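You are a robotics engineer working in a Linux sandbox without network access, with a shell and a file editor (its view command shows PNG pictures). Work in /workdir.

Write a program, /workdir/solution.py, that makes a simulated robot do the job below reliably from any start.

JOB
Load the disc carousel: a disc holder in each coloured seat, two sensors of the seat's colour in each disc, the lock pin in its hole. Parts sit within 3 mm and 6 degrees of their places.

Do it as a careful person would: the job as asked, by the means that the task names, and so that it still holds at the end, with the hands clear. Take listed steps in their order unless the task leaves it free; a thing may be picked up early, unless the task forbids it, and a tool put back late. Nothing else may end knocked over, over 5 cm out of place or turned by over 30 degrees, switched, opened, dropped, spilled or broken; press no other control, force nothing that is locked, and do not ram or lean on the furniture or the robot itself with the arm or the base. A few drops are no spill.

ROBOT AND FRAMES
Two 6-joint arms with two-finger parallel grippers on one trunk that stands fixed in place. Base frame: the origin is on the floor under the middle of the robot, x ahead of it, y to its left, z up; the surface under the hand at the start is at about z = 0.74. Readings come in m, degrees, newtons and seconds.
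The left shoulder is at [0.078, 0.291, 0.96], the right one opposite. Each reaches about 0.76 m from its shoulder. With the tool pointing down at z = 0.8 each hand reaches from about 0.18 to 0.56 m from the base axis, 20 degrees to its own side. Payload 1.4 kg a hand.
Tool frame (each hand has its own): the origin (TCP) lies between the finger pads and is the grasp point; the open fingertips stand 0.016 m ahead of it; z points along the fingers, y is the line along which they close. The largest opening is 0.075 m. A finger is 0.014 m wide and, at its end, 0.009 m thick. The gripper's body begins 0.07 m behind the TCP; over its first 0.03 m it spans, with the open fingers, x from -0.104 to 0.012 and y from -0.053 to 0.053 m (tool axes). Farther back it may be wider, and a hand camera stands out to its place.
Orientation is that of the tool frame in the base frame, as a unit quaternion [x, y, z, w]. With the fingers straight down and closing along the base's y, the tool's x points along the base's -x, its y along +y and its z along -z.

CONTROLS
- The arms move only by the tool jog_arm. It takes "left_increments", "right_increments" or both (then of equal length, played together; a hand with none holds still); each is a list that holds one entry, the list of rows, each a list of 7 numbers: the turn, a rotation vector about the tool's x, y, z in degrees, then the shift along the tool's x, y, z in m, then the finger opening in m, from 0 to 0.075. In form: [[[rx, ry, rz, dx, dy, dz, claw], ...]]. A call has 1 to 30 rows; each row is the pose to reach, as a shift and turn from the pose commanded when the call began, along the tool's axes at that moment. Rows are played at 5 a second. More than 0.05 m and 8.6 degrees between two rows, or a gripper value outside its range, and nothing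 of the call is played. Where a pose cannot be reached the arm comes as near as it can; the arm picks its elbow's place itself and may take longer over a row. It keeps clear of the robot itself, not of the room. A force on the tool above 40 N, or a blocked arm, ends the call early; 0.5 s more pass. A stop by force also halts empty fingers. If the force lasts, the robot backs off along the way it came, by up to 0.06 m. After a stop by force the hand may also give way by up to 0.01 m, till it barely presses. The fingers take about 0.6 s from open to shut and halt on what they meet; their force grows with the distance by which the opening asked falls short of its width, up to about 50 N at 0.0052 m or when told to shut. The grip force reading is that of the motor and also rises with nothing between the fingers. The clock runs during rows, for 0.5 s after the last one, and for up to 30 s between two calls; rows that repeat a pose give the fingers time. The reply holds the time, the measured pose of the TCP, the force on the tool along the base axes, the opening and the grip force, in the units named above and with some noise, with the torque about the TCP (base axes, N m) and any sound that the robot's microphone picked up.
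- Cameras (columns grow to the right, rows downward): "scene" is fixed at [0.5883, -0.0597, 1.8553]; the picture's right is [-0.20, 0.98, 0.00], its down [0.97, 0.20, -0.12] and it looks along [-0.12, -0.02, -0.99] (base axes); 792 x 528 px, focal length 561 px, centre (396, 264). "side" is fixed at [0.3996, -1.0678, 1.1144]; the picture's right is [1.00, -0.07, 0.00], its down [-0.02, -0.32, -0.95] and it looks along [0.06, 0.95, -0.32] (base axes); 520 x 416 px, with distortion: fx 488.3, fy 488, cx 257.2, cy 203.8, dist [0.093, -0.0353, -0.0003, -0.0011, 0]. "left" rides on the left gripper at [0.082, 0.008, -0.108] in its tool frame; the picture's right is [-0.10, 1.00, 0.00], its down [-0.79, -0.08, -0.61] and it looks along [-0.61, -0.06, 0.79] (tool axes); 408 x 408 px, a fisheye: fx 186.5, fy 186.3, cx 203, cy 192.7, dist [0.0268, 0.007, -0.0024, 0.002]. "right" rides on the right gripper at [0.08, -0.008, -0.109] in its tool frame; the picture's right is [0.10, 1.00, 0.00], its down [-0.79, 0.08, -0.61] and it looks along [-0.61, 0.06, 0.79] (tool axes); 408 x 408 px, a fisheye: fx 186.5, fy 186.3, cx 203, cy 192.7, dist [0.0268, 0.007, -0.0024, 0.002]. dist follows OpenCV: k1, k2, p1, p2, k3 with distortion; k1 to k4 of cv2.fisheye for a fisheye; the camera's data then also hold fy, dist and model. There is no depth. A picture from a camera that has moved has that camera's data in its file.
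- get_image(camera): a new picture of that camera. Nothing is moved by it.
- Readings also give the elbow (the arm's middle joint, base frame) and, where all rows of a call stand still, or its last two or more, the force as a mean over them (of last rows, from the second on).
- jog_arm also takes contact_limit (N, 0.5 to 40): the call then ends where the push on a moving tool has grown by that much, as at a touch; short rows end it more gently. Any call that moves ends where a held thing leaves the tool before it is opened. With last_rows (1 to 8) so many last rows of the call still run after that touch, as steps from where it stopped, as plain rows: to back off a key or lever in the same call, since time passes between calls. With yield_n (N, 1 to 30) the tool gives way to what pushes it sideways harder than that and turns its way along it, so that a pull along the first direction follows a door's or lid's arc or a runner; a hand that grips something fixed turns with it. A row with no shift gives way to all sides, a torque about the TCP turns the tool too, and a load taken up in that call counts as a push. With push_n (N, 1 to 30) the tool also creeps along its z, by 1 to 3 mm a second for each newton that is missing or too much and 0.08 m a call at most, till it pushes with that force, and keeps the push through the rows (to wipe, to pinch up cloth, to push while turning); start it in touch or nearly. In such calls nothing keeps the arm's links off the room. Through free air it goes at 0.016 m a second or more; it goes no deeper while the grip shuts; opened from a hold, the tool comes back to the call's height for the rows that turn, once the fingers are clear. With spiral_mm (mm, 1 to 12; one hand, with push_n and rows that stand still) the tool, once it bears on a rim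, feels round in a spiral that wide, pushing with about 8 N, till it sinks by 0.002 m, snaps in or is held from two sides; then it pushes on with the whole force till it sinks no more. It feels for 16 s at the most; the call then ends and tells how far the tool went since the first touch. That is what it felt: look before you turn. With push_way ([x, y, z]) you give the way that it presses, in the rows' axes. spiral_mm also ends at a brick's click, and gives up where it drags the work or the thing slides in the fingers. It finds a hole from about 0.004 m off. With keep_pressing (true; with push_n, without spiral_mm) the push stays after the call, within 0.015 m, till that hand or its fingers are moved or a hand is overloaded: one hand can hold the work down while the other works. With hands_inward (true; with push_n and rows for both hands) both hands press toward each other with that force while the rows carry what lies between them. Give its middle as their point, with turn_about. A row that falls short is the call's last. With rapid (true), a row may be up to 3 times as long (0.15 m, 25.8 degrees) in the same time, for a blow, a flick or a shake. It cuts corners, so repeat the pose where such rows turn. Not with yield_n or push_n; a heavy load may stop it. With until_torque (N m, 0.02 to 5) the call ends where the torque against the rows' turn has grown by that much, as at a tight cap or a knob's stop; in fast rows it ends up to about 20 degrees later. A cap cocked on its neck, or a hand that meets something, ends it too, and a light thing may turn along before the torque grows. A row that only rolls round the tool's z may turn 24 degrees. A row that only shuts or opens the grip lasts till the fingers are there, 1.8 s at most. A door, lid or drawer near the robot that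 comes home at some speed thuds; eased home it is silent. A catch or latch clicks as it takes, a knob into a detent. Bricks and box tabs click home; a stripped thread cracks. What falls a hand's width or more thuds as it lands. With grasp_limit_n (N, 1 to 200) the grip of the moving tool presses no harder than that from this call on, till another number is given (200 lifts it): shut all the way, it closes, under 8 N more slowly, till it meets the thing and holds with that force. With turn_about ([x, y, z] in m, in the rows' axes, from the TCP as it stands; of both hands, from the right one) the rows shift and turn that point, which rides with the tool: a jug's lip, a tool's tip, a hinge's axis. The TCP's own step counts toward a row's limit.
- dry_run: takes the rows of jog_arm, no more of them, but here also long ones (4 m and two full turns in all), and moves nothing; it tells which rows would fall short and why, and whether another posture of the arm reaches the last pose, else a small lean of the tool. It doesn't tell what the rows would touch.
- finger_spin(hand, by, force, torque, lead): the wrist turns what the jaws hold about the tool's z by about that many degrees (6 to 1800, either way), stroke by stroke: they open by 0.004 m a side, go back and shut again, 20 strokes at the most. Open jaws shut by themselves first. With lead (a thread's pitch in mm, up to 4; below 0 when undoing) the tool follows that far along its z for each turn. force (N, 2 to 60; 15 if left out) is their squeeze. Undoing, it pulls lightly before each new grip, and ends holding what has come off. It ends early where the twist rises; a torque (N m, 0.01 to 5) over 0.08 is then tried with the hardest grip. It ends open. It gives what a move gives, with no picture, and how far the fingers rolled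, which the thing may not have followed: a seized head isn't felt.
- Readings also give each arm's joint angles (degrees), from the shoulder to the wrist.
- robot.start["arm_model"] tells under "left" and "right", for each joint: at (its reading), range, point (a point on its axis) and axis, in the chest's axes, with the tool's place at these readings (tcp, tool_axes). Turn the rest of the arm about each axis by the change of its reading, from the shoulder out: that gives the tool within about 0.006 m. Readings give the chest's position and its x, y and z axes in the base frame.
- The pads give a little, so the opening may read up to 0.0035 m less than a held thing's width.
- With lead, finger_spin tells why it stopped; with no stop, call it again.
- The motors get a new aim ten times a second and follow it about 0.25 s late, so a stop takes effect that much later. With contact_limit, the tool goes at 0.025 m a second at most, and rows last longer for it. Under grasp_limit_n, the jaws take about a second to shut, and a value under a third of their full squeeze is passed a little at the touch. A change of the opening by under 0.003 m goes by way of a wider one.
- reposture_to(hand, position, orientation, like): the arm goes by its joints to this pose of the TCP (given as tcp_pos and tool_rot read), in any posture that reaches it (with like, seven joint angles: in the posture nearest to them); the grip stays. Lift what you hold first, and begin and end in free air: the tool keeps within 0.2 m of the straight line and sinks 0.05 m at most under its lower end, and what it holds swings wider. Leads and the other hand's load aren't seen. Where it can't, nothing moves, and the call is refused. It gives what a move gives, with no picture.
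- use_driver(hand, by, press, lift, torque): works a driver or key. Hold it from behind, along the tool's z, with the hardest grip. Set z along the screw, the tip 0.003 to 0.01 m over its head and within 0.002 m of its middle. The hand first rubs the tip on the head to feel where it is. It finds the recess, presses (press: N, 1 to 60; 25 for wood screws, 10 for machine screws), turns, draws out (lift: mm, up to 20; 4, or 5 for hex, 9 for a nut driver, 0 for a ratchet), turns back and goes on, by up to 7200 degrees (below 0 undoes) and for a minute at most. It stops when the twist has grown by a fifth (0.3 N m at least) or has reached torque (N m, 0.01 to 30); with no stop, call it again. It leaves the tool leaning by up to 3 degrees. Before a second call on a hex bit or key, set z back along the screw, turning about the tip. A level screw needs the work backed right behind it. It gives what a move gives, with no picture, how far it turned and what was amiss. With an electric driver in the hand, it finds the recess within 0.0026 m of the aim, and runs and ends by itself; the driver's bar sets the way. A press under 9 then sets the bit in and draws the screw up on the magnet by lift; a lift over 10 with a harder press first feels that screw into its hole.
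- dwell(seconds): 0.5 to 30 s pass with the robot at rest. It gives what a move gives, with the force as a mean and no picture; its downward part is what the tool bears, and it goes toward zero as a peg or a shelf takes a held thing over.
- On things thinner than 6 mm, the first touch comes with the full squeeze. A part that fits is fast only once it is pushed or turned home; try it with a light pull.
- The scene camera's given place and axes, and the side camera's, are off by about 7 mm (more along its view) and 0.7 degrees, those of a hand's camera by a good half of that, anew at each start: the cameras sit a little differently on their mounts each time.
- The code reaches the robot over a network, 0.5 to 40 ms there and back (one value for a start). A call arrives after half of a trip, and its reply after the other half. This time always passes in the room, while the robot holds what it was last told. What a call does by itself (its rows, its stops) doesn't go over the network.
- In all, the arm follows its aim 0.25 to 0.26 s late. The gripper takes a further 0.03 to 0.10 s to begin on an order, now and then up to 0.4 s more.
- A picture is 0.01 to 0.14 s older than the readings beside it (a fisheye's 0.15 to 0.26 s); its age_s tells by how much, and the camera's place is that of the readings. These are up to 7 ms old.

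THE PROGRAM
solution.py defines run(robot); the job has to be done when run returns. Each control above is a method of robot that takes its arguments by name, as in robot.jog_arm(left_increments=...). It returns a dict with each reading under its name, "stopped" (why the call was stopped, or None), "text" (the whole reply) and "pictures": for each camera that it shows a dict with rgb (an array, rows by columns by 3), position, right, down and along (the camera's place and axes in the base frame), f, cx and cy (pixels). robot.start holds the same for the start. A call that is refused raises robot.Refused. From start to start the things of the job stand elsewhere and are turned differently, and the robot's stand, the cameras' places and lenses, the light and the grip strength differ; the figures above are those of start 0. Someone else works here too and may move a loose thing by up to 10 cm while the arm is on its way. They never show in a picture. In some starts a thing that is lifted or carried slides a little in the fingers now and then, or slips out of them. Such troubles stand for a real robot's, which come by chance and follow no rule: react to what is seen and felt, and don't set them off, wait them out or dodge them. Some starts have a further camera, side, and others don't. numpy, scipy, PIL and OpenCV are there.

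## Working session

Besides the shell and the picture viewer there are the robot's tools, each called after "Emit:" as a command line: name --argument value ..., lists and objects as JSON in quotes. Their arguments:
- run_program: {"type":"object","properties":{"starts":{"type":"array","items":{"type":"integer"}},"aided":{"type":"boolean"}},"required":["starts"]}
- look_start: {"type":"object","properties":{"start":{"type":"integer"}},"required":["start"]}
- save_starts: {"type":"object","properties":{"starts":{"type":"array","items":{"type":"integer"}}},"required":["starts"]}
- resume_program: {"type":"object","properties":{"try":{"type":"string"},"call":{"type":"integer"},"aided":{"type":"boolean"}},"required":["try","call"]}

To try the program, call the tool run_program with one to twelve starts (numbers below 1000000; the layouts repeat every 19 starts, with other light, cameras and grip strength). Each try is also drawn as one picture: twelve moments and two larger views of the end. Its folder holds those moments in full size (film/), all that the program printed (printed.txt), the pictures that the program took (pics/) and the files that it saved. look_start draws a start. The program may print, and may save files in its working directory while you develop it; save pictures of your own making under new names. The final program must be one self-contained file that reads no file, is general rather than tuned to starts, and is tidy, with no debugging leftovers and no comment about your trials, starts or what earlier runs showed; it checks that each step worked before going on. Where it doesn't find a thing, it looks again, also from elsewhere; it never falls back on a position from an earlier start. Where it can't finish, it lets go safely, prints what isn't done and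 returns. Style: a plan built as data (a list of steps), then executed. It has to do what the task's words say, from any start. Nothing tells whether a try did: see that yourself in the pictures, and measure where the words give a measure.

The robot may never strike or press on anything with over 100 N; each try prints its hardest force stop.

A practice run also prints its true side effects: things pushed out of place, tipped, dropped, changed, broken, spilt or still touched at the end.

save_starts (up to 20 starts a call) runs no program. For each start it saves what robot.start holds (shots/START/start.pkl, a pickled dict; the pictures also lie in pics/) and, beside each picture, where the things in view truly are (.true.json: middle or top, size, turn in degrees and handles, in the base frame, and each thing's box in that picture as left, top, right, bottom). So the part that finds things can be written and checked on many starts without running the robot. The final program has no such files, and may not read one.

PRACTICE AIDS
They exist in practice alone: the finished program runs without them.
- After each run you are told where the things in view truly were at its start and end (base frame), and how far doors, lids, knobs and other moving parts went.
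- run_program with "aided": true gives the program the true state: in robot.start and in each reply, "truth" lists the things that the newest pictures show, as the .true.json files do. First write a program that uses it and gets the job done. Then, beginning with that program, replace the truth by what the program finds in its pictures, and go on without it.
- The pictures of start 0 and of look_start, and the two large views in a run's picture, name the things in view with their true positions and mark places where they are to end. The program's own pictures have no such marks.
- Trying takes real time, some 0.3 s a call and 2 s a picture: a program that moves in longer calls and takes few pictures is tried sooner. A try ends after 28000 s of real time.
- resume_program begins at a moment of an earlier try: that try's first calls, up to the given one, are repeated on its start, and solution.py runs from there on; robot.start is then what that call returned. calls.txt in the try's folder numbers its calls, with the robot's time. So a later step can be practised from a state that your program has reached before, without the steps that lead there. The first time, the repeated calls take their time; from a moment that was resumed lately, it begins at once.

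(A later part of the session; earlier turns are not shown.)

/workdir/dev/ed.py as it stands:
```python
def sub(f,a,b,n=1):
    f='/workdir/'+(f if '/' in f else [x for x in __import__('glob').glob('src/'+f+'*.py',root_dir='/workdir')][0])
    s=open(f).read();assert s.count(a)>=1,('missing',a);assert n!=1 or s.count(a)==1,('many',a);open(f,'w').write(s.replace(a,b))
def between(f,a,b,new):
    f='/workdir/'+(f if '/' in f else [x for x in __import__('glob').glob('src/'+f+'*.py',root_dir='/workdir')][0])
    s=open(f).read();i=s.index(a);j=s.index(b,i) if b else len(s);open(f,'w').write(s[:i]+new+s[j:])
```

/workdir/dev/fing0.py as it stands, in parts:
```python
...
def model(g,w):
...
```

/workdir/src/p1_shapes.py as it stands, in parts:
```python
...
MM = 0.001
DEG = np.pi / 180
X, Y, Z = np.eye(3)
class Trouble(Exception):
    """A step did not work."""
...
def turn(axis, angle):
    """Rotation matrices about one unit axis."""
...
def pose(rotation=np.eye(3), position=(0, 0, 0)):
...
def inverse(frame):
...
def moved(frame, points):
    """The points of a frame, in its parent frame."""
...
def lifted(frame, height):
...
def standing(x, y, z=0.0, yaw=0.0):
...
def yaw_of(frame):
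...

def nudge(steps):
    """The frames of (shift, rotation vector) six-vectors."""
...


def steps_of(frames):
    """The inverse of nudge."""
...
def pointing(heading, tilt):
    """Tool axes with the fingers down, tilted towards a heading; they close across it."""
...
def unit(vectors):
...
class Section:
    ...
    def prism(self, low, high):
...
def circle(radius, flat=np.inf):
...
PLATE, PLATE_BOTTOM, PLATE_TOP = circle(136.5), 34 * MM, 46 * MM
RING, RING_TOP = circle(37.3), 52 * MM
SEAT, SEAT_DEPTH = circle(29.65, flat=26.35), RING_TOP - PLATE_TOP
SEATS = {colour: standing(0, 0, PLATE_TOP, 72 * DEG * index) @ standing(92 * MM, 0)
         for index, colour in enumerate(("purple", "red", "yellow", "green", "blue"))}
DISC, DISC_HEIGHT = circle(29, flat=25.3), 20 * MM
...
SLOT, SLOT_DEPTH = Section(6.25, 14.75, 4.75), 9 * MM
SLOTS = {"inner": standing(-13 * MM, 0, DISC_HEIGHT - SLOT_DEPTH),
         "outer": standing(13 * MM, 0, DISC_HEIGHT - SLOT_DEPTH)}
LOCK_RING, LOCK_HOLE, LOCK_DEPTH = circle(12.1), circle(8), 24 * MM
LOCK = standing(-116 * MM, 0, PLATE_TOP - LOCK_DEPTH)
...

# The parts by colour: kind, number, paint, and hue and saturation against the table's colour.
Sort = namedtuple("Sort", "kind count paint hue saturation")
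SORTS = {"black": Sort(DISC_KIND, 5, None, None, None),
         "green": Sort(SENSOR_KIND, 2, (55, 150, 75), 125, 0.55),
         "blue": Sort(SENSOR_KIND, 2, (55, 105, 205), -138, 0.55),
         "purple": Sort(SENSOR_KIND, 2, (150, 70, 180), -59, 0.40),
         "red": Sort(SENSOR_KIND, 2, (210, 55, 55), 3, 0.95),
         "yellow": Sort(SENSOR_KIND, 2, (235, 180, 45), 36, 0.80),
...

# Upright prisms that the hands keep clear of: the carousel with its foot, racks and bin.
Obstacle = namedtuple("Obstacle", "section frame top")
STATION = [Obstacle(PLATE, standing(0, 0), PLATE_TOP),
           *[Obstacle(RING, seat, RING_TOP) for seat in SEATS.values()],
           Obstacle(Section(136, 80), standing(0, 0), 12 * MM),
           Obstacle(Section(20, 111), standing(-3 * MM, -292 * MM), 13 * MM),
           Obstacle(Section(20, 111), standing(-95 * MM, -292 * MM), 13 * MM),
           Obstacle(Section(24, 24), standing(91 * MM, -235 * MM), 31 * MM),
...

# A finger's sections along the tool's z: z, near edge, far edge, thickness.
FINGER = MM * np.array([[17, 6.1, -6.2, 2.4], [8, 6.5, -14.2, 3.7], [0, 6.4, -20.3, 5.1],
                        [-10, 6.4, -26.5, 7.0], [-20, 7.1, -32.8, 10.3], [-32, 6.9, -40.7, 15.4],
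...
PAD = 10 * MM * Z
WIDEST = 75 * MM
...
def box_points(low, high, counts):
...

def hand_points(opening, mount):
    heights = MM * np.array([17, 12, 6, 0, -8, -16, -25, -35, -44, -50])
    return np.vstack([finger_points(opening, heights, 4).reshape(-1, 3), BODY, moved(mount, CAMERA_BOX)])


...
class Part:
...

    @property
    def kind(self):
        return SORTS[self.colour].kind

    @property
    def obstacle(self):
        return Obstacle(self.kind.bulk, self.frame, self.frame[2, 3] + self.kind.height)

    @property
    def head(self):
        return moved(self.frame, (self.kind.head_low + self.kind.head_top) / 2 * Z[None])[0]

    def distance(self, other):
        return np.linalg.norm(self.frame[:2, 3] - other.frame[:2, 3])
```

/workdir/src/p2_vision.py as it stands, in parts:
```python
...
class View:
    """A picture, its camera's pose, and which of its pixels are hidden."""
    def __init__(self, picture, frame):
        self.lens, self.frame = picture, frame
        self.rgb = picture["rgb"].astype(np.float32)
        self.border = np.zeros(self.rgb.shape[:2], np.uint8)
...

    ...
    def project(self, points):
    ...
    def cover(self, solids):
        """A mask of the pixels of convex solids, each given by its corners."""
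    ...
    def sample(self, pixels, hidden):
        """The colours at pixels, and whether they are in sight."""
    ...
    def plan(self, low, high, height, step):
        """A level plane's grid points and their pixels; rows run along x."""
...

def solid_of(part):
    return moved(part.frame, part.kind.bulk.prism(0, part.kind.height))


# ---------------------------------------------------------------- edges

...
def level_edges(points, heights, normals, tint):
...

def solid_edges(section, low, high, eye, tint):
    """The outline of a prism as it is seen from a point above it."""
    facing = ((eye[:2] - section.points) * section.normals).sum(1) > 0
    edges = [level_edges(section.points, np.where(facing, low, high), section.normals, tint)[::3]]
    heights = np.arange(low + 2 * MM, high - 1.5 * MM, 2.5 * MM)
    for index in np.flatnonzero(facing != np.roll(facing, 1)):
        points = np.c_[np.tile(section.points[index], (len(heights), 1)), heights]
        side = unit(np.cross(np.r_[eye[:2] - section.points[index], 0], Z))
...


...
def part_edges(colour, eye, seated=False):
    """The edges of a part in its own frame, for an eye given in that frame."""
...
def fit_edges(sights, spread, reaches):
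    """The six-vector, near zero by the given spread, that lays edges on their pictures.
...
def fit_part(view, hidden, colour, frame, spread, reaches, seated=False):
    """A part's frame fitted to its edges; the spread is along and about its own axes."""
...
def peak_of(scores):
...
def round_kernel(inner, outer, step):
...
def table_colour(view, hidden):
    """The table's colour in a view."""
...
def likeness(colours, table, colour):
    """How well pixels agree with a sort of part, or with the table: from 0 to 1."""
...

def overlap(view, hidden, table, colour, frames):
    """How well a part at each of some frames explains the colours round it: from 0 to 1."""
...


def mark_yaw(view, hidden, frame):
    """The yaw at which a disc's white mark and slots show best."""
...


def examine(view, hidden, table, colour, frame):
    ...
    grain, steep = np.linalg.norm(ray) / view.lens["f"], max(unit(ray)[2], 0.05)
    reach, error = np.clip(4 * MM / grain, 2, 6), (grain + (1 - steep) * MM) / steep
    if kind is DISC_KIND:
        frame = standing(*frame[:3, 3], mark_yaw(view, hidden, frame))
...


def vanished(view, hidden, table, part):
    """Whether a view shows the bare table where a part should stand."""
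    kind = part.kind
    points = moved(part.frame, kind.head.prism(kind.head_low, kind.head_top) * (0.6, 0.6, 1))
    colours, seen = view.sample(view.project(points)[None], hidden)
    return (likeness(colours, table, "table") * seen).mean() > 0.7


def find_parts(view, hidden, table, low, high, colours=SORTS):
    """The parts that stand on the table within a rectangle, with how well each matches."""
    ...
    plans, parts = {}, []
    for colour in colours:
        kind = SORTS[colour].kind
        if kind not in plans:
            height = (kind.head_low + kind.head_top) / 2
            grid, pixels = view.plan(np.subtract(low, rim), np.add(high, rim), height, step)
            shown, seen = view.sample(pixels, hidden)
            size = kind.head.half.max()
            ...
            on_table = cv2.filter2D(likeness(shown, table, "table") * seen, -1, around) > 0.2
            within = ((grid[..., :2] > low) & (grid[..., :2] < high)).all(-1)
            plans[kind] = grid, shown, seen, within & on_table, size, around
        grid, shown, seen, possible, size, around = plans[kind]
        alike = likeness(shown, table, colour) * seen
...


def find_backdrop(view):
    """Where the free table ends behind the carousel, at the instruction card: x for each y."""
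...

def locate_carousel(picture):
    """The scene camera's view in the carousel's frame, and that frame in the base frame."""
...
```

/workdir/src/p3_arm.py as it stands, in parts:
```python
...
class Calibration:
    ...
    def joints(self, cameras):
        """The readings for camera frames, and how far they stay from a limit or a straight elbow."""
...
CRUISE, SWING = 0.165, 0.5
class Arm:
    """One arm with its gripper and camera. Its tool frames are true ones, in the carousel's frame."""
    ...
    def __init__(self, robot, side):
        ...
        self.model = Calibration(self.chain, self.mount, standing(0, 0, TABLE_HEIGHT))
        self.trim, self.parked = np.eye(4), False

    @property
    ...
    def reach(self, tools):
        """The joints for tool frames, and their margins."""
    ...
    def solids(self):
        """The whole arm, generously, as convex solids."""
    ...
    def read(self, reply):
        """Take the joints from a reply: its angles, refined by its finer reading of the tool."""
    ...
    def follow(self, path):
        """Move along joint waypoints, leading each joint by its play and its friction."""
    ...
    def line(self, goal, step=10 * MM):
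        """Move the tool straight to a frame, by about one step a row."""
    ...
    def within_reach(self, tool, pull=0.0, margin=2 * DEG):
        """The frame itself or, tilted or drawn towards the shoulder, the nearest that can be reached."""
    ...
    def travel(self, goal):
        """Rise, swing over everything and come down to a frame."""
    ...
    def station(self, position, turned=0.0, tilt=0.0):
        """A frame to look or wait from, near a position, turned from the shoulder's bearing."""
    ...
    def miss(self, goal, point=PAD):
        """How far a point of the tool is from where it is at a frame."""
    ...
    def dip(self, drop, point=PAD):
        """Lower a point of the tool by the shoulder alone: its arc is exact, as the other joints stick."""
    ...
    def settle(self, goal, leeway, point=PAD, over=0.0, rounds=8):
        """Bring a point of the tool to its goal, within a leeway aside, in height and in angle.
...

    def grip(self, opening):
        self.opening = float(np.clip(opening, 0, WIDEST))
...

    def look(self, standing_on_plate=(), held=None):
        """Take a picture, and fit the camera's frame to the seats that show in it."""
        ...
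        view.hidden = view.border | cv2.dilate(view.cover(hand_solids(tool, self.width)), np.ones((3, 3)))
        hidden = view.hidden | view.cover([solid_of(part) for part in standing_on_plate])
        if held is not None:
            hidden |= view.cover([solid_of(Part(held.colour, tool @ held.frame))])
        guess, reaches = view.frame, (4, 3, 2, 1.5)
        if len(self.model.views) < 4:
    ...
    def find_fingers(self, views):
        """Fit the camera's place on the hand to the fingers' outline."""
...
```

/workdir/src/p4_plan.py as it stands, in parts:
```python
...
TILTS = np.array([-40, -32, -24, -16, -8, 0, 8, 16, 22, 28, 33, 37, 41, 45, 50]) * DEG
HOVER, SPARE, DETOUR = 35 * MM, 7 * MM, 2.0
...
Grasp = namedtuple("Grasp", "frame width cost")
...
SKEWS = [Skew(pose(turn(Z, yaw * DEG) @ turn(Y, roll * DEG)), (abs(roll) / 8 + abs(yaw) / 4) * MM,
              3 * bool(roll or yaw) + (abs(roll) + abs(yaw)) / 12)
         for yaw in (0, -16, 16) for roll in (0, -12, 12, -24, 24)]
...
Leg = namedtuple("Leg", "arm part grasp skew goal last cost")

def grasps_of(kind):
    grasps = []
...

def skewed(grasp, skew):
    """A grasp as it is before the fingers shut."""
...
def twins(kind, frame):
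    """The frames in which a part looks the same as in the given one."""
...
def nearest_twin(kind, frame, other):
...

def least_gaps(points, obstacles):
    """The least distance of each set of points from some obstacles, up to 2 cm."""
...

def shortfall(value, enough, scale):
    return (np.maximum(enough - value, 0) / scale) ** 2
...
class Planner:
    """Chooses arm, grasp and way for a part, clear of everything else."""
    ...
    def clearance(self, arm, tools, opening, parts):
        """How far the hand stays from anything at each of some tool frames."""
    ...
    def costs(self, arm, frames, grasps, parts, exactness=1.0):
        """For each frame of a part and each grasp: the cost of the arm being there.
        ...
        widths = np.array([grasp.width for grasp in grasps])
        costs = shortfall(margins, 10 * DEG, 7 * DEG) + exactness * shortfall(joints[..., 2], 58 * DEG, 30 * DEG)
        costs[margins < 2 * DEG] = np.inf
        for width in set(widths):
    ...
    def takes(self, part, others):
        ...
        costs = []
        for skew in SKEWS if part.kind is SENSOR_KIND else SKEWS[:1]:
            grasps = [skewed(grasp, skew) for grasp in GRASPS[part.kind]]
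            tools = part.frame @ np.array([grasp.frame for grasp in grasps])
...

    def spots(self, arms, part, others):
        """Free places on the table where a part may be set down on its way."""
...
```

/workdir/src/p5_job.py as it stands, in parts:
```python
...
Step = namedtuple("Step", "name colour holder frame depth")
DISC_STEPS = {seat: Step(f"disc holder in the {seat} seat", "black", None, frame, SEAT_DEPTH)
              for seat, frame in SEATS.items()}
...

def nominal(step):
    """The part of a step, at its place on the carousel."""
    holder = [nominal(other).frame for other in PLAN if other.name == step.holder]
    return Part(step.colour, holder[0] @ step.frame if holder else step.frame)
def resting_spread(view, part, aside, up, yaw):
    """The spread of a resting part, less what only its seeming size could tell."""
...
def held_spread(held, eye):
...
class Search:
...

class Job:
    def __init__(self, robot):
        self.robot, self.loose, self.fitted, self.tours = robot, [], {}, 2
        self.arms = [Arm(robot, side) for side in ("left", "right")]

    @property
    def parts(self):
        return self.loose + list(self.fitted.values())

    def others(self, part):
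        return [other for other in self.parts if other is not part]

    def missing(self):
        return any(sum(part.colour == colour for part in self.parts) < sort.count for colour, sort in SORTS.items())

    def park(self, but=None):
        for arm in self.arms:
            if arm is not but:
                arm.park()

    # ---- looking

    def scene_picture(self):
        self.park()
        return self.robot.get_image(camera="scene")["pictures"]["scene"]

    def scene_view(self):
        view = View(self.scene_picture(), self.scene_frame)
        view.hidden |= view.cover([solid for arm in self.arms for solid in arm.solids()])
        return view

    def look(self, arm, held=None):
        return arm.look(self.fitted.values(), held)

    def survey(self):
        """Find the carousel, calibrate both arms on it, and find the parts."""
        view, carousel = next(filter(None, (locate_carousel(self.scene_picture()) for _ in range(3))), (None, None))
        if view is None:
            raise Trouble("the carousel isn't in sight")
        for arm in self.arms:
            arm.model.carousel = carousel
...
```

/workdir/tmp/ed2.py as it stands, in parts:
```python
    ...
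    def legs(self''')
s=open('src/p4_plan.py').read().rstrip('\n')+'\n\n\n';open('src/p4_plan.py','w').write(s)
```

```bash
cd /workdir && cp -r src tmp/src_017 && python3 - <<'E'
import sys;sys.path.insert(0,'dev')
from ed import *
# ---------------- p1
sub('p1','''    @property
    def obstacle(self):
        return Obstacle(self.kind.bulk, self.frame, self.frame[2, 3] + self.kind.height)
''','''    @property
    def upright(self):
        return bool(self.frame[2, 2] > 0.7)

    @property
    def on_table(self):
        return self.solid[:, 2].min() < 3 * MM

    @property
    def solid(self):
        return moved(self.frame, self.kind.bulk.prism(0, self.kind.height))

    @property
    def obstacle(self):
        if self.upright:
            return Obstacle(self.kind.bulk, self.frame, self.solid[:, 2].max())
        return Obstacle(FALLEN, pose(position=self.solid.mean(0)), self.solid[:, 2].max())
''')
sub('p1','''        return moved(self.frame, (self.kind.head_low + self.kind.head_top) / 2 * Z[None])[0]
''','''        return moved(self.frame, head_of(self.kind)[None])[0]
''')
sub('p1','''
# The parts by colour:''','''FALLEN = circle(23)


def head_of(kind):
    return (kind.head_low + kind.head_top) / 2 * Z


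def resting(kind, upright):
    """The frame of a part that stands at the origin, or lies there with its head towards x."""
    return np.eye(4) if upright else pose(turn(Y, 90 * DEG), (-kind.height / 2, 0, kind.bulk.half[0]))


# The parts by colour:''')
sub('p1','''

def hand_points(''','''

def hand_points(''')
# ---------------- p2
sub('p2','''def solid_of(part):
    return moved(part.frame, part.kind.bulk.prism(0, part.kind.height))


''','''def ring_solids(colour):
    inner, outer = SEAT.points[::6], RING.points[::6]
    return [moved(SEATS[colour], np.array([(*rim[k - n], z) for rim in (inner, outer) for n in (0, 1)
                                           for z in (0, SEAT_DEPTH)])) for k in range(len(inner))]


''')
sub('p2','''        self.lens, self.frame = picture, frame
''','''        self.lens, self.frame, self.located = picture, frame, False
''')
between('p2','def solid_edges','    heights = np.arange(low + 2','''def solid_edges(section, low, high, eye, tint):
    """The outline of a prism as it is seen from a point."""
    facing = ((eye[:2] - section.points) * section.normals).sum(1) > 0
    foot, top = [level_edges(section.points, np.full(len(facing), z), section.normals, tint) for z in (low, high)]
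    foot[:, 2], top[facing, 2] = -Z, Z
    edges = [foot[::3][facing[::3]], top[::3][facing[::3] != (eye[2] > high)]]
''')
between('p2','def overlap(','def mark_yaw','''def within(view, pixels, corners):
    """How far pixels belong to a convex solid: from 0 to 1."""
    outline = cv2.convexHull(view.project(corners).astype(np.float32))[:, 0]
    normals = unit(np.roll(outline, -1, 0) - outline)[:, ::-1] * (1, -1)
    return np.clip(0.5 - (pixels @ normals.T - (outline * normals).sum(1)).max(1, initial=-np.inf), 0, 1)


def overlap(view, hidden, table, colour, frames):
    """How well a part at each of some frames explains the colours round its head: from 0 to 1."""
    kind, centre = SORTS[colour].kind, Part(colour, frames[0]).head
    half = kind.head.half.max() + 12 * MM
    _, pixels = view.plan(centre[:2] - half, centre[:2] + half, centre[2], half / 20)
    colours, seen = view.sample(pixels, hidden)
    alike = likeness(colours, table, colour)[seen]
    scores = []
    for frame in frames:
        inside = within(view, pixels[seen], moved(frame, kind.head.prism(kind.head_low, kind.head_top)))
        if kind is SENSOR_KIND and (inverse(frame) @ view.frame)[2, 3] < kind.head_low:
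            inside *= 1 - within(view, pixels[seen], moved(frame, kind.head.prism(0, kind.head_low)))
        scores.append(np.minimum(inside, alike).sum() / (np.maximum(inside, alike).sum() + 1e-6))
    return np.array(scores) * min(1.0, seen.mean() / 0.6)


''')
sub('p2','''    reach, error = np.clip(4 * MM / grain, 2, 6), (grain + (1 - steep) * MM) / steep
''','''    reach, error = np.clip(4 * MM / grain, 2, 6), (grain + (1 - steep) * (1 if view.located else 4) * MM) / steep
''')
sub('p2','''def vanished(view, hidden, table, part):
    """Whether a view shows the bare table where a part should stand."""
    kind = part.kind
    points = moved(part.frame, kind.head.prism(kind.head_low, kind.head_top) * (0.6, 0.6, 1))
    colours, seen = view.sample(view.project(points)[None], hidden)
    return (likeness(colours, table, "table") * seen).mean() > 0.7
''','''def bare(view, hidden, table, points):
    """The share of some points at which a view shows the bare table."""
    colours, seen = view.sample(view.project(points)[None], hidden)
    return (likeness(colours, table, "table") * seen).mean()


def vanished(view, hidden, table, part):
    kind = part.kind
    return bare(view, hidden, table, moved(part.frame, kind.head.prism(kind.head_low, kind.head_top) * (0.6, 0.6, 1))) > 0.7
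''')
sub('p2','''            height = (kind.head_low + kind.head_top) / 2
            grid, pixels = view.plan(np.subtract(low, rim), np.add(high, rim), height, step)
''','''            grid, pixels = view.plan(np.subtract(low, rim), np.add(high, rim), head_of(kind)[2], step)
''')
sub('p2','''            within = ((grid[..., :2] > low) & (grid[..., :2] < high)).all(-1)
            plans[kind] = grid, shown, seen, within & on_table, size, around
''','''            inside = ((grid[..., :2] > low) & (grid[..., :2] < high)).all(-1)
            plans[kind] = grid, shown, seen, inside & on_table, size, around
''')
sub('p2','def find_parts(view, hidden, table, low, high, colours=SORTS):','def find_parts(view, hidden, table, low, high):')
sub('p2','    for colour in colours:\n','    for colour in SORTS:\n')
sub('p2','''def find_backdrop(''','''def find_blobs(sights, colour, low, high, count=3):
    """Places at any height at which several views agree on a part's colour.

    A sight is a view, its hidden pixels and the table's colour in it.
    """
    step, size = 3 * MM, SORTS[colour].kind.head.half.mean()
    kernels = round_kernel(0, size, step), round_kernel(size + 9 * MM, size + 18 * MM, step)
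    heights, grids, scores = np.arange(3, 93, 3) * MM, [], []
    for height in heights:
        score = 0
        for view, hidden, table in sights:
            grid, pixels = view.plan(low, high, height, step)
            colours, seen = view.sample(pixels, hidden)
            alike = likeness(colours, table, colour) * seen
            inside, around = [cv2.filter2D(alike, -1, kernel) for kernel in kernels]
            score = score + np.maximum(inside - around, 0) / len(sights)
        grids.append(grid)
        scores.append(cv2.GaussianBlur(score, (0, 0), 1))
    grids, scores, blobs = np.array(grids), ndimage.gaussian_filter1d(scores, 1, axis=0, mode="nearest"), []
    while len(blobs) < count and scores.max() > 0.3:
        blobs.append(grids[peak_of(scores)])
        scores[np.linalg.norm((grids - blobs[-1])[..., :2], axis=-1) < 2.5 * size] = 0
    return blobs


def examine_stray(sights, colour, head, obstacles):
    """The part whose head is about at a place, standing or lying on whatever is there."""
    def fitted(frame, reaches):
        tilt = 6 * DEG if kind is DISC_KIND else 0
        spread = np.kron(np.eye(2), frame[:3, :3].T) @ np.diag([5 * MM] * 3 + [tilt, tilt, 10 * DEG])
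        fit = fit_edges([(view, hidden, lambda steps, view=view: inverse(view.frame) @ frame @ nudge(steps),
                          lambda eye: part_edges(colour, eye)) for view, hidden, _ in sights], spread, reaches)
        return frame @ nudge(fit.steps)

    def merit(part):
        body = moved(part.frame, kind.head.prism(3 * MM, kind.height / 3) * (0.3, 0.3, 1))
        gap = min(part.solid[:, 2].min(), least_gaps(part.solid[None], obstacles)[0])
        return part.match - np.mean([bare(*sight, body) for sight in sights]) / 2 - min(abs(gap) / (40 * MM), 0.3)

    kind, parts = SORTS[colour].kind, []
    for upright in (True,) if kind is DISC_KIND else (True, False):
        rotations = turn(Z, np.arange(0, 360, 10) * DEG) @ resting(kind, upright)[:3, :3]
        frames = pose(rotations, head - rotations @ head_of(kind))
        if kind is DISC_KIND:
            frame = fitted(frames[0], (6, 4, 3))
            frames = [standing(*frame[:3, 3], mark_yaw(view, hidden, frame)) for view, hidden, _ in sights]
        else:
            scores = sum(overlap(*sight, colour, frames) for sight in sights)
            frames = frames[[scores.argmax(), scores.argmax() - 18]]
        for frame in frames:
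            frame = fitted(frame, (4, 3, 2, 1.5))
            matches = sorted(overlap(*sight, colour, [frame])[0] for sight in sights)
            parts.append(Part(colour, frame, MM, np.mean(matches[-2:])))
    part = max(parts, key=merit)
    if part.solid[:, 2].min() < 4 * MM and abs(part.frame[2, 2] - part.upright) < 0.003:
        part.frame = levelled(part.frame, resting(kind, part.upright))
    return part


def find_backdrop(''')
sub('p1','''def nudge(steps):''','''def levelled(frame, like):
    """A frame with the height and the attitude of another one."""
    return pose(turn(Z, yaw_of(frame @ inverse(like))) @ like[:3, :3], (*frame[:2, 3], like[2, 3]))


def nudge(steps):''')
# least_gaps goes to the shapes
s=open('src/p4_plan.py').read();i=s.index('def least_gaps');j=s.index('def shortfall');lg=s[i:j];open('src/p4_plan.py','w').write(s[:i]+s[j:])
sub('p1','''
# A finger's sections''','\n\n'+lg+'''# A finger's sections''')
# ---------------- p3
sub('p3','''        self.trim, self.parked = np.eye(4), False
''','''        self.trim, self.parked, self.held = np.eye(4), False, None
''')
sub('p3','''    def look(self, standing_on_plate=(), held=None):''','''    def look(self, fitted):''')
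sub('p3','''        hidden = view.hidden | view.cover([solid_of(part) for part in standing_on_plate])
        if held is not None:
            hidden |= view.cover([solid_of(Part(held.colour, tool @ held.frame))])
''','''        hidden = view.hidden | view.cover([part.solid for part in fitted])
        if self.held:
            hidden |= view.cover([moved(tool, self.held.solid)])
''')
sub('p3','''    def grip(self, opening):''','''    def press(self, drop, shake=0.0):
        """Press straight down; shaking to and fro lets a part slip off a ledge."""
        sways = turn(Z, np.arange(9) * 160 * DEG) @ (shake * X) if shake else np.zeros((0, 3))
        offsets = np.vstack([-drop / 2 * Z, np.repeat(sways, 2, 0) - drop * Z, -drop * Z])
        self.follow(self.reach(pose(position=offsets) @ self.tool)[0])

    def grip(self, opening):''')
# ---------------- p4
between('p4','def grasps_of','def skewed','''def holds_of(kind, upright, heading, tilt):
    """Where the pads may take a resting part from a heading: point, width there, and cost."""
    across, (thin, wide) = abs(np.sin(heading)), 2 * kind.head.half
    centre = kind.grip_height * Z
    if not upright:
        low = MM * (5 + 7 * np.cos(tilt) + 6 * abs(np.sin(tilt))) * Z
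        if across < 0.001:
            return [(low + 13 * MM * X + up * MM * Z, wide, up) for up in (0, 3)]
        return [(low + up * MM * Z, kind.height, 2 + up) for up in (0, 3) if across > 0.999 and kind is SENSOR_KIND]
    if kind is PIN_KIND:
        return [(centre, wide, 0.0)]
    if kind is DISC_KIND:
        short = wide / 2 - DISC.flat if across > 0.999 else 0
        return [(centre - short / 2 * X + up * MM * Z, wide - short, up / 2) for up in (0, 4) if short or across < 0.72]
    if across > 0.999:
        return [(centre + MM * (along * Y + up * Z), thin, (abs(along) + up) / 6) for along in (-7, 0, 7) for up in (0, 7)]
    return [(centre + 6 * MM * Z, wide, 1.0)] if across < 0.001 else []


GRASPS = {(kind, upright): [Grasp(inverse(resting(kind, upright)) @ pose(axes, point - axes @ PAD),
                                  width, cost + (tilt / (28 * DEG)) ** 2)
                            for heading in HEADINGS for tilt, axes in zip(TILTS, pointing(heading, TILTS))
                            for point, width, cost in holds_of(kind, upright, heading, tilt)]
          for kind in (DISC_KIND, SENSOR_KIND, PIN_KIND) for upright in (True, False)}


''')
sub('p4','''        costs = shortfall(margins, 10 * DEG, 7 * DEG) + exactness * shortfall(joints[..., 2], 58 * DEG, 30 * DEG)
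''','''        costs = (shortfall(margins, 10 * DEG, 7 * DEG) + shortfall(joints[..., 2], 42 * DEG, 8 * DEG)
                 + exactness * shortfall(joints[..., 2], 58 * DEG, 30 * DEG))
''')
sub('p4','''        for skew in SKEWS if part.kind is SENSOR_KIND else SKEWS[:1]:
            grasps = [skewed(grasp, skew) for grasp in GRASPS[part.kind]]''','''        for skew in SKEWS if part.kind is SENSOR_KIND and part.upright else SKEWS[:1]:
            grasps = [skewed(grasp, skew) for grasp in GRASPS[part.kind, part.upright]]''')
between('p4','    def spots(',None,'''    def spots(self, arms, kind, upright, others):
        """Frames at free places on the table, by place and yaw, in which a part may be set down."""
        grid = box_points((-120, -300, 0), (240, 300, 0), (25, 41, 1))
        gaps = np.min([section.gap(moved(inverse(frame), grid))
                       for section, frame, _ in STATION + [other.obstacle for other in others]]
                      + [np.interp(grid[:, 1], *self.backdrop) - grid[:, 0]], 0)
        gaps -= (kind.bulk if upright else FALLEN).half.max()
        stretch = np.array([np.linalg.norm((grid - arm.shoulder)[:, :2], axis=1) for arm in arms])
        merit = np.minimum(gaps, 45 * MM) * 3 - np.maximum(np.abs(stretch - 0.36).max(0), 0.06)
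        merit[gaps < 10 * MM] = -np.inf
        spots = []
        while len(spots) < 6 and np.isfinite(merit.max()):
            spots.append(grid[merit.argmax()])
            merit[np.linalg.norm(grid - spots[-1], axis=1) < 40 * MM] = -np.inf
        return pose(turn(Z, HEADINGS), np.array(spots)[:, None]) @ resting(kind, upright)

    def parking(self, leg, parts):
        """The best frame in which to set a part down again as it was taken."""
        frames = np.concatenate(self.spots([leg.arm], leg.part.kind, leg.part.upright, parts))
        return frames[self.costs(leg.arm, frames, [leg.grasp], parts).argmin()]

    def legs(self, part, goal, parts, detour=DETOUR, later=()):
        """Ways to carry a part on: to its goal, or else to a spot from which that is easier.

        A lying part has to be stood on the table first, and before that to lie flat on it.
        The later parts will be on the carousel by the time a part is fetched from its spot.
        """
        others = [other for other in parts if other is not part]
        kind, grasps = part.kind, GRASPS[part.kind, part.upright]
        goals = twins(kind, goal)
        if not part.upright:
            goals = np.concatenate([frames for arm in self.arms for frames in self.spots([arm], kind, True, others)[:3]])
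        takes, skews = self.takes(part, others)
        puts = np.array([self.costs(arm, goals, grasps, others, 3.0 if part.upright else 1.0) for arm in self.arms])
        direct = takes[:, None] + puts + (0 if part.upright or part.on_table else np.inf)
        a, g, k = np.unravel_index(direct.argmin(), direct.shape)
        legs = [Leg(self.arms[a], part, grasps[k], SKEWS[skews[a, k]], goals[g], part.upright, direct.min())]
        onward = puts.min(1) + [grasp.cost for grasp in grasps]
        if takes.min() + onward.min() + detour < direct.min():
            a, b = takes.min(1).argmin(), onward.min(1).argmin()
            firsts, seconds = np.argsort(takes[a])[:16], np.argsort(onward[b])[:16]
            for frames in self.spots([self.arms[a], self.arms[b]], kind, part.upright, others):
                down = self.costs(self.arms[a], frames, [grasps[k] for k in firsts], others)
                up = self.costs(self.arms[b], frames, [grasps[k] for k in seconds], others + list(later))
                total = takes[a, firsts] + down + (up + onward[b, seconds]).min(1)[:, None] + detour
                y, k = np.unravel_index(total.argmin(), total.shape)
                legs.append(Leg(self.arms[a], part, grasps[firsts[k]], SKEWS[skews[a, firsts[k]]],
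                                frames[y], False, total.min()))
        return [leg for leg in legs if np.isfinite(leg.cost)]

''')
E
grep -n "solid_of" src/*.py | cut -c1-140
```

```text
src/p5_job.py:136:        return view.cover([PLATE.prism(PLATE_BOTTOM, RING_TOP), *map(solid_of, self.fitted.values())])
src/p5_job.py:191:        hidden = view.hidden | view.cover(map(solid_of, [*nearer, *extra]))
```

```bash
cd /workdir && python3 - <<'E'
import sys;sys.path.insert(0,'dev')
from ed import *
sub('p4','''        if takes.min() + onward.min() + detour < direct.min():
            a, b = takes.min(1).argmin(), onward.min(1).argmin()
            firsts,''','''        bounds = takes.min(1)[:, None] + onward.min(1) + detour
        for a, b in sorted(np.ndindex(bounds.shape), key=lambda pair: bounds[pair]):
            if bounds[a, b] >= min(leg.cost for leg in legs):
                break
            firsts,''')
between('p5','DISC_STEPS =','def nominal','''DISC_STEPS = [Step(f"disc holder in the {seat} seat", "black", None, frame, SEAT_DEPTH) for seat, frame in SEATS.items()]
SENSOR_STEPS = [Step(f"{seat} sensor in the {slot} slot", seat, f"disc holder in the {seat} seat", frame, SLOT_DEPTH)
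                for seat in ("green", "blue", "purple", "red", "yellow") for slot, frame in SLOTS.items()]
PIN_STEP = Step("lock pin in its hole", "orange", None, LOCK, LOCK_DEPTH)
STEPS = [*DISC_STEPS, *SENSOR_STEPS, PIN_STEP]

# The plan: a method of Job and its arguments. A stage ends with an inspection of the carousel.
PLAN = [("survey",), ("make_room",), ("stage", DISC_STEPS), ("stage", DISC_STEPS + SENSOR_STEPS), ("stage", STEPS)]

# Places to look from: x, y towards the arm's own side, z; turn to that side, tilt; opening.
SURVEY = [((-0.10, 0.08, 0.21), 0, 0, 75), ((-0.09, -0.04, 0.17), 65, 5, 75), ((0.0, 0.0, 0.17), 0, 30, 45),
          ((0.0, 0.10, 0.17), -70, 5, 15), ((0.10, 0.22, 0.17), -85, 15, 75), ((-0.08, 0.36, 0.21), 0, 0, 75)]
TABLE_AREA = np.array([(-0.26, -0.62), (0.32, 0.62)])
TOUR = box_points((-120, -480, 0), (140, 480, 0), (2, 5, 1))

# Leeways of a pose: aside, in height, in angle.
ROUGH, CLOSE, FINE = (1.5 * MM, 2.5 * MM, 1.2 * DEG), (MM, 1.5 * MM, 1.2 * DEG), (0.5 * MM, 1.5 * MM, 1.2 * DEG)
POISE, SHAKE, TRIES, LEGS, ROUNDS = 3.5 * MM, 3 * MM, 10, 9, 3


''')
sub('p5','for other in PLAN if other.name','for other in STEPS if other.name')
between('p5','class Job:',None,'''class Job:
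    def __init__(self, robot):
        self.robot, self.loose, self.fitted, self.tours = robot, [], {}, 2
        self.arms = [Arm(robot, side) for side in ("left", "right")]
        self.planner = self.scene_frame = None

    @property
    def parts(self):
        return self.loose + list(self.fitted.values())

    def others(self, part):
        return [other for other in self.parts if other is not part]

    def missing(self):
        return [colour for colour, sort in SORTS.items() if sum(part.colour == colour for part in self.parts) < sort.count]

    def place_of(self, step):
        return self.fitted[step.holder].frame @ step.frame if step.holder else step.frame

    def park(self, but=None):
        for arm in self.arms:
            if arm is not but:
                arm.park()

    def attempt(self, action, *arguments):
        """Do something that may go wrong; tells whether it worked."""
        try:
            action(*arguments)
        except (Trouble, self.robot.Refused) as trouble:
            print(trouble)
            return False
        return True

    # ---- looking

    def scene_picture(self):
        self.park()
        return self.robot.get_image(camera="scene")["pictures"]["scene"]

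    def scene_view(self):
        view = View(self.scene_picture(), self.scene_frame)
        view.hidden |= view.cover([solid for arm in self.arms for solid in arm.solids()])
        return view

    def look(self, arm):
        return arm.look(self.fitted.values())

    def looks_at(self, place):
        """Views of a place from above, from three sides."""
        arm = min(self.arms, key=lambda arm: np.linalg.norm((arm.shoulder - place)[:2]))
        aside = np.cross(unit((place - arm.shoulder) * (1, 1, 0)), Z)
        self.park(but=arm)
        arm.opening = WIDEST
        for side in (0, 1, -1):
            tool = arm.station(place * (1, 1, 0) + 0.07 * side * aside + CRUISE * Z, 45 * DEG * side)
            if self.planner.clearance(arm, tool[None], WIDEST, self.parts)[0] > 5 * MM:
                arm.travel(tool)
                yield self.look(arm)

    def survey(self):
        """Find the carousel, calibrate both arms on it, and find the parts."""
        view, carousel = next(filter(None, (locate_carousel(self.scene_picture()) for _ in range(3))), (None, None))
        if view is None:
            raise Trouble("the carousel isn't in sight")
        for arm in self.arms:
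            arm.model.carousel = carousel
        self.scene_frame = view.frame
        scene = self.scene_view()
        self.planner = Planner(self.arms, find_backdrop(scene))
        self.take_stock(scene, (0, 0), 1.0)
        for arm in self.arms:
            views = []
            for (x, y, z), turned, tilt, opening in SURVEY:
                arm.opening = opening * MM
                arm.travel(arm.station(np.array([x, y * arm.outward, z]), turned * arm.outward * DEG, tilt * DEG))
                views.append(self.look(arm))
            arm.find_fingers(views)
            arm.park()
            for view in views:
                self.take_stock(view, view.frame[:2, 3], 0.25)

    def carousel_cover(self, view):
        return view.cover([PLATE.prism(PLATE_BOTTOM, RING_TOP), *(part.solid for part in self.fitted.values())])

    def take_stock(self, view, centre, half):
        """Bring the standing parts up to date with what a view shows of a square of the table."""
        low, high = np.clip([np.subtract(centre, half), np.add(centre, half)], *TABLE_AREA)
        fallen = [part for part in self.loose if not (part.upright and part.on_table)]
        hidden = view.hidden | self.carousel_cover(view) | view.cover([part.solid for part in fallen])
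        table = table_colour(view, hidden)
        self.loose = [part for part in self.loose
                      if np.abs(part.frame[:2, 3] - centre).max() > half or not vanished(view, hidden, table, part)]
        for new in sorted(find_parts(view, hidden, table, low, high), key=lambda part: -part.match):
            if new.match < 0.55:
                break
            old = min(filter(new.may_be, self.loose), key=new.distance, default=None)
            if old is None:
                self.loose.append(new)
            elif old not in fallen and old.view is not view and new.merit > 0.8 * old.merit:
                old.frame = nearest_twin(new.kind, new.frame, old.frame)
                old.colour, old.error, old.match, old.view = new.colour, new.error, new.match, view

    def hunt(self, place, colours):
        """Look for parts of some colours round a place, however they lie and on whatever."""
        views = list(self.looks_at(place))
        low, high = np.clip([place[:2] - 0.18, place[:2] + 0.18], *TABLE_AREA)
        tables = [table_colour(view, view.hidden | self.carousel_cover(view)) for view in views]
        for colour in colours if len(views) > 1 else ():
            known = [part.solid for part in self.parts if colour == "black" or part.kind is not DISC_KIND]
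            known += [solid for seat in SEATS if similar(colour, seat) for solid in ring_solids(seat)]
            sights = [(view, view.hidden | view.cover(known), table) for view, table in zip(views, tables)]
            obstacles = STATION + [part.obstacle for part in self.parts]
            found = [examine_stray(sights, colour, head, obstacles) for head in find_blobs(sights, colour, low, high)]
            if any(part.match > 0.55 for part in found):
                self.loose.append(max(found, key=lambda part: part.match))

    def seek(self):
        """Look for missing parts with the scene camera, and then all over the table."""
        if self.missing():
            self.take_stock(self.scene_view(), (0, 0), 1.0)
        if self.missing() and self.tours:
            for place in sorted(TOUR, key=np.linalg.norm):
                self.attempt(self.hunt, place, self.missing())
                if not self.missing():
                    return
            self.tours -= 1

    def refit(self, view, part, spread, hidden, seated=False):
        """Fit a part's frame anew to a view."""
        frame, fit = fit_part(view, hidden, part.colour, part.frame, spread, (5, 3, 2, 1.5), seated)
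        if fit.matched >= 8:
            part.frame = frame
        return fit

    def confirm(self, view, part, aside, yaw, extra=()):
        """Fit a resting part to a view, past whatever stands before it; tells whether the view agrees."""
        eye = view.frame[:3, 3]
        nearer = [other for other in self.others(part)
                  if np.linalg.norm(other.head - eye) < np.linalg.norm(part.head - eye) and other.head[2] > part.head[2] - 15 * MM]
        hidden = view.hidden | view.cover([other.solid for other in [*nearer, *extra]])
        on_plate = part.head[2] > PLATE_TOP
        if not on_plate:
            hidden |= self.carousel_cover(view)
        up = aside / 1000 if on_plate else (0.7 if view.located else 1.5) * MM
        fit = self.refit(view, part, resting_spread(view, part, aside, up, yaw), hidden, on_plate)
        return fit.matched > 0.45 * fit.seen - 6

    def sits(self, view, part, place):
        """Whether a view shows a part in its place on the carousel."""
        if not self.confirm(view, part, 2 * MM, 3 * DEG):
            return False
        frame = part.frame
        if part.kind is DISC_KIND:
            hidden = view.hidden | view.cover([other.solid for other in self.others(part) if other.kind is SENSOR_KIND])
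            frame, _ = fit_part(view, hidden, part.colour, frame, [2 * MM] * 3 + [0, 0, DEG], (4, 3, 2, 1.5), True)
        offset = steps_of(inverse(place) @ nearest_twin(part.kind, frame, place))
        return (np.linalg.norm(offset[:2]) < 2.8 * MM and offset[2] < 1.7 * MM
                and (part.kind is PIN_KIND or abs(offset[5]) < 6 * DEG))

    def inspect(self):
        """Strike off the fitted parts that no view shows in their places any more."""
        doubted = [step for step in STEPS if step.name in self.fitted]
        for view in self.looks_at(np.zeros(3)):
            for step in list(doubted):
                part = self.fitted[step.name]
                frame = part.frame
                if self.sits(view, part, self.place_of(step)):
                    doubted.remove(step)
                part.frame = frame
            if not doubted:
                return
        for step in STEPS:
            if step in doubted or step.holder and step.holder not in self.fitted:
                self.fitted.pop(step.name, None)
        raise Trouble("no longer in place: " + "; ".join(step.name for step in doubted))

    def sight(self, arm, holder=None):
        """Look, and fit the held part and the disc that it goes into; tells whether the part is as it was held."""
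        view = self.look(arm)
        if arm.width < 4 * MM:
            raise Trouble("the part has slipped out of the fingers")
        part = Part(arm.held.colour, arm.tool @ arm.held.frame)
        hidden = view.hidden if part.kind is DISC_KIND else view.border
        fit = self.refit(view, part, held_spread(arm.held, arm.mount[:3, 3]), hidden)
        arm.held.frame = inverse(arm.tool) @ part.frame
        if holder and not self.confirm(view, holder, 0.4 * MM, DEG, [part]):
            raise Trouble("the disc holder isn't in its seat")
        return fit.share > (0.35 if part.kind is DISC_KIND else 0.15)

    # ---- handling

    def opening(self, arm, tool, width, others):
        """The opening that leaves as much room outside the fingers as inside."""
        spares = np.array([7, 10, 13, 16]) * MM
        gaps = [self.planner.clearance(arm, tool[None], width + spare, others)[0] for spare in spares]
        return min(width + spares[np.minimum(spares / 2, gaps).argmax()], WIDEST)

    def take(self, leg):
        """Shut the fingers on a part. On a lying one they reach down to whatever it lies on."""
        def tool(height=0.0):
            return lifted(part.frame @ grasp.frame, height)

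        def confirm(view):
            if not (part in self.loose and self.confirm(view, part, 2.5 * MM, 4 * DEG)):
                self.loose = [other for other in self.loose if other is not part]
                raise Trouble("the part isn't where it was")

        arm, part, grasp = leg.arm, leg.part, skewed(leg.grasp, leg.skew)
        planned = Part(part.colour, part.frame)
        arm.opening = self.opening(arm, tool(), grasp.width, self.others(part))
        arm.travel(arm.within_reach(tool(HOVER + 15 * MM), 20 * MM))
        view = self.look(arm)
        self.take_stock(view, part.frame[:2, 3], 0.14)
        confirm(view)
        change = steps_of(inverse(planned.frame) @ part.frame)
        if part.colour != planned.colour or np.linalg.norm(change[:3]) > 10 * MM or np.linalg.norm(change[3:]) > 25 * DEG:
            raise Trouble("the part has been moved")
        above, sink = part.kind.height - part.kind.grip_height + 12 * MM, 0 if part.upright else 3.5 * MM
        arm.line(arm.within_reach(tool(above)))
        confirm(self.look(arm))
        arm.settle(arm.within_reach(tool(above)), ROUGH)
        arm.line(tool(-sink), 5 * MM)
        arm.settle(tool(-sink), CLOSE)
        confirm(self.look(arm))
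        held = inverse(arm.tool) @ part.frame
        arm.grip(0)
        self.loose.remove(part)
        if not -5 * MM < arm.width - leg.grasp.width < 2.5 * MM:
            arm.grip(grasp.width + SPARE)
            raise Trouble("the fingers missed the part")
        arm.held = Part(part.colour, held if part.kind is DISC_KIND else squared(held, leg.grasp))

    def lift(self, arm):
        """Raise a held part, keeping it away from the carousel's overhanging plate."""
        corners = moved(arm.tool, arm.held.solid)
        lack = 10 * MM - PLATE.gap(corners).min()
        if lack > 0 and corners[:, 2].min() < PLATE_BOTTOM / 2:
            arm.line(pose(position=5 * MM * Z + lack * unit(corners.mean(0) * (1, 1, 0))) @ arm.tool, 4 * MM)
            arm.line(arm.within_reach(lifted(arm.tool, 20 * MM)), 7 * MM)
        arm.line(arm.within_reach(lifted(arm.tool, HOVER)))

    def push(self, arm, height):
        """Press a held part down for as long as it sinks, and shake it where it stops short of its height zero."""
        shake = 0.0
        for _ in range(8):
            before = height()
            arm.press(np.clip(before + 4 * MM, 2 * MM, 9 * MM), shake)
            stuck = before - height() < 1.5 * MM
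            if height() < MM or stuck and shake:
                return
            shake = SHAKE if stuck else 0.0

    def insert(self, arm, goal, depth, holder):
        """Bring a held part home in a place of some depth; the goal is in the holder's frame, if any."""
        def tool(height, aim=np.zeros(3)):
            return pose(position=aim + height * Z) @ (holder.frame @ goal if holder else goal) @ inverse(held.frame)

        def offset():
            return arm.miss(tool(0), held.frame[:3, 3])

        def sight():
            if not self.sight(arm, holder):
                raise Trouble("the part has turned in the fingers")

        held = arm.held
        arm.travel(arm.within_reach(tool(depth + 22 * MM), 10 * MM))
        sight()
        arm.line(tool(depth + 6 * MM), 5 * MM)
        sight()
        ray = arm.tool[:3, :3] @ unit(held.head - arm.mount[:3, 3])
        search = Search(ray * (0.5 if held.kind is DISC_KIND else 1.5) * MM)
        for _ in range(TRIES):
            foot, aim = held.frame[:3, 3], search.aim()
            arm.settle(tool(depth, aim), FINE if depth > SEAT_DEPTH else CLOSE, foot, POISE)
            arm.dip((offset() - aim)[2] - depth + 3.5 * MM, foot)
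            touched = offset() - depth * Z
            self.push(arm, lambda: offset()[2])
            self.sight(arm, holder)
            height = offset()[2]
            if height < min(0.4 * depth, 4.5 * MM) + max(aim[2], 0):
                return
            if height > depth - 5 * MM:
                search.missed(np.r_[touched[:2], height - depth])
            arm.line(lifted(arm.tool, max(depth + aim[2] - height, 0) + POISE), 4 * MM)
        raise Trouble("the part doesn't go in")

    def release(self, arm, width, place):
        """Let go of a part that rests in a place, and draw back."""
        part = Part(arm.held.colour, levelled(arm.tool @ arm.held.frame, place))
        arm.grip(self.opening(arm, arm.tool, width, self.parts))
        arm.held = None
        arm.line(arm.within_reach(lifted(arm.tool, HOVER)), 7 * MM)
        return part

    def set_down(self, leg, place):
        """Set a held part on the table. One that lies there is left to be looked for anew."""
        def tool(height):
            return lifted(place, height) @ inverse(arm.held.frame)

        arm = leg.arm
        arm.travel(arm.within_reach(tool(25 * MM), 10 * MM))
        self.sight(arm)
        arm.line(tool(8 * MM), 5 * MM)
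        self.sight(arm)
        arm.settle(tool(5 * MM), ROUGH, arm.held.frame[:3, 3])
        arm.line(tool(-3.5 * MM), 4 * MM)
        self.sight(arm)
        part = self.release(arm, leg.grasp.width, place)
        if part.upright and self.confirm(self.look(arm), part, 2 * MM, 3 * DEG):
            self.loose.append(part)

    def carry(self, leg, step):
        """Carry a part one leg on."""
        arm = leg.arm
        self.park(but=arm)
        self.take(leg)
        self.lift(arm)
        if not leg.last:
            return self.set_down(leg, leg.goal)
        holder = self.fitted.get(step.holder)
        self.insert(arm, inverse(holder.frame) @ leg.goal if holder else leg.goal, step.depth, holder)
        part = self.release(arm, leg.grasp.width, leg.goal)
        if not self.sits(self.look(arm), part, self.place_of(step)):
            raise Trouble("the part doesn't sit in its place")
        self.fitted[step.name] = part

    def transfer(self, leg, step=None):
        """Carry a part. If that goes wrong, empty the hand safely and find out where the part is."""
        arm, count, grasped = leg.arm, len(self.parts), leg.part.frame @ leg.grasp.frame
        if not self.attempt(self.carry, leg, step):
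            leg.part.failures += ((arm, grasped),)
        for _ in range(3):
            if arm.held and arm.width > 4 * MM:
                self.attempt(self.set_down, leg, self.planner.parking(leg, self.parts))
        arm.held = None
        if len(self.parts) < count:
            self.attempt(self.hunt, arm.tool[:3, 3], [leg.part.colour])
        self.attempt(self.seek)

    # ---- the plan's actions

    def make_room(self):
        """Move parts away that the loaded carousel would shut in."""
        self.attempt(self.seek)
        loaded = [nominal(step) for step in DISC_STEPS + SENSOR_STEPS]
        for part in [part for part in self.loose if part.kind is not DISC_KIND]:
            now, then = [self.planner.takes(part, self.others(part) + more)[0].min() for more in ([], loaded)]
            if then > now + 3 and part in self.loose:
                goal = next(nominal(step).frame for step in STEPS if step.colour == part.colour)
                legs = [leg for leg in self.planner.legs(part, goal, self.parts, -99, loaded) if not leg.last]
                if legs:
                    self.transfer(min(legs, key=lambda leg: leg.cost))

    def fit(self, step):
        """Fit one part, in as many legs as it takes; a part that fell on something goes first."""
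        for count in range(LEGS):
            if step.name in self.fitted or step.holder and step.holder not in self.fitted:
                return
            legs = [leg for part in self.loose if part.colour == step.colour
                    for leg in self.planner.legs(part, self.place_of(step), self.parts, DETOUR * (1 + count))]
            if not legs:
                return
            self.transfer(min(legs, key=lambda leg: (leg.part.on_table, leg.cost)), step)

    def stage(self, steps):
        """Go through some steps until an inspection finds them all done."""
        for _ in range(ROUNDS):
            for step in steps:
                self.fit(step)
            if self.attempt(self.inspect) and all(step.name in self.fitted for step in steps):
                return
            self.attempt(self.seek)


def run(robot):
    job = Job(robot)
    for action, *arguments in PLAN:
        if not job.attempt(getattr(job, action), *arguments):
            break
    for arm in job.arms:
        job.attempt(arm.park)
    undone = [step.name for step in STEPS if step.name not in job.fitted]
    print("Not done: " + "; ".join(undone) if undone else "The carousel is loaded and locked.")
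''')
sub('p1','''    def distance(self, other):
        return np.linalg.norm(self.frame[:2, 3] - other.frame[:2, 3])
''','''    @property
    def merit(self):
        return self.match ** 2 / self.error

    def distance(self, other):
        return np.linalg.norm((self.head - other.head)[:2])

    def may_be(self, other):
        """Whether this sighting may be of a part that is known already."""
        doubt = 2 * self.error * (self.colour == other.colour)
        return self.distance(other) < self.kind.bulk.half.min() + other.kind.bulk.half.min() + doubt
''')
sub('p1','''
# Upright prisms''','''

def similar(colour, other):
    """Whether two colours may be taken for each other."""
    return "black" in (colour, other) or abs(SORTS[colour].hue - SORTS[other].hue) < 20


# Upright prisms''')
E
sed -n '/^def nominal/,/^class Search/p' src/p5_job.py | head -8
```

```text
def nominal(step):
    """The part of a step, at its place on the carousel."""
    holder = [nominal(other).frame for other in STEPS if other.name == step.holder]
    return Part(step.colour, holder[0] @ step.frame if holder else step.frame)


def resting_spread(view, part, aside, up, yaw):
    """The spread of a resting part, less what only its seeming size could tell."""
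```

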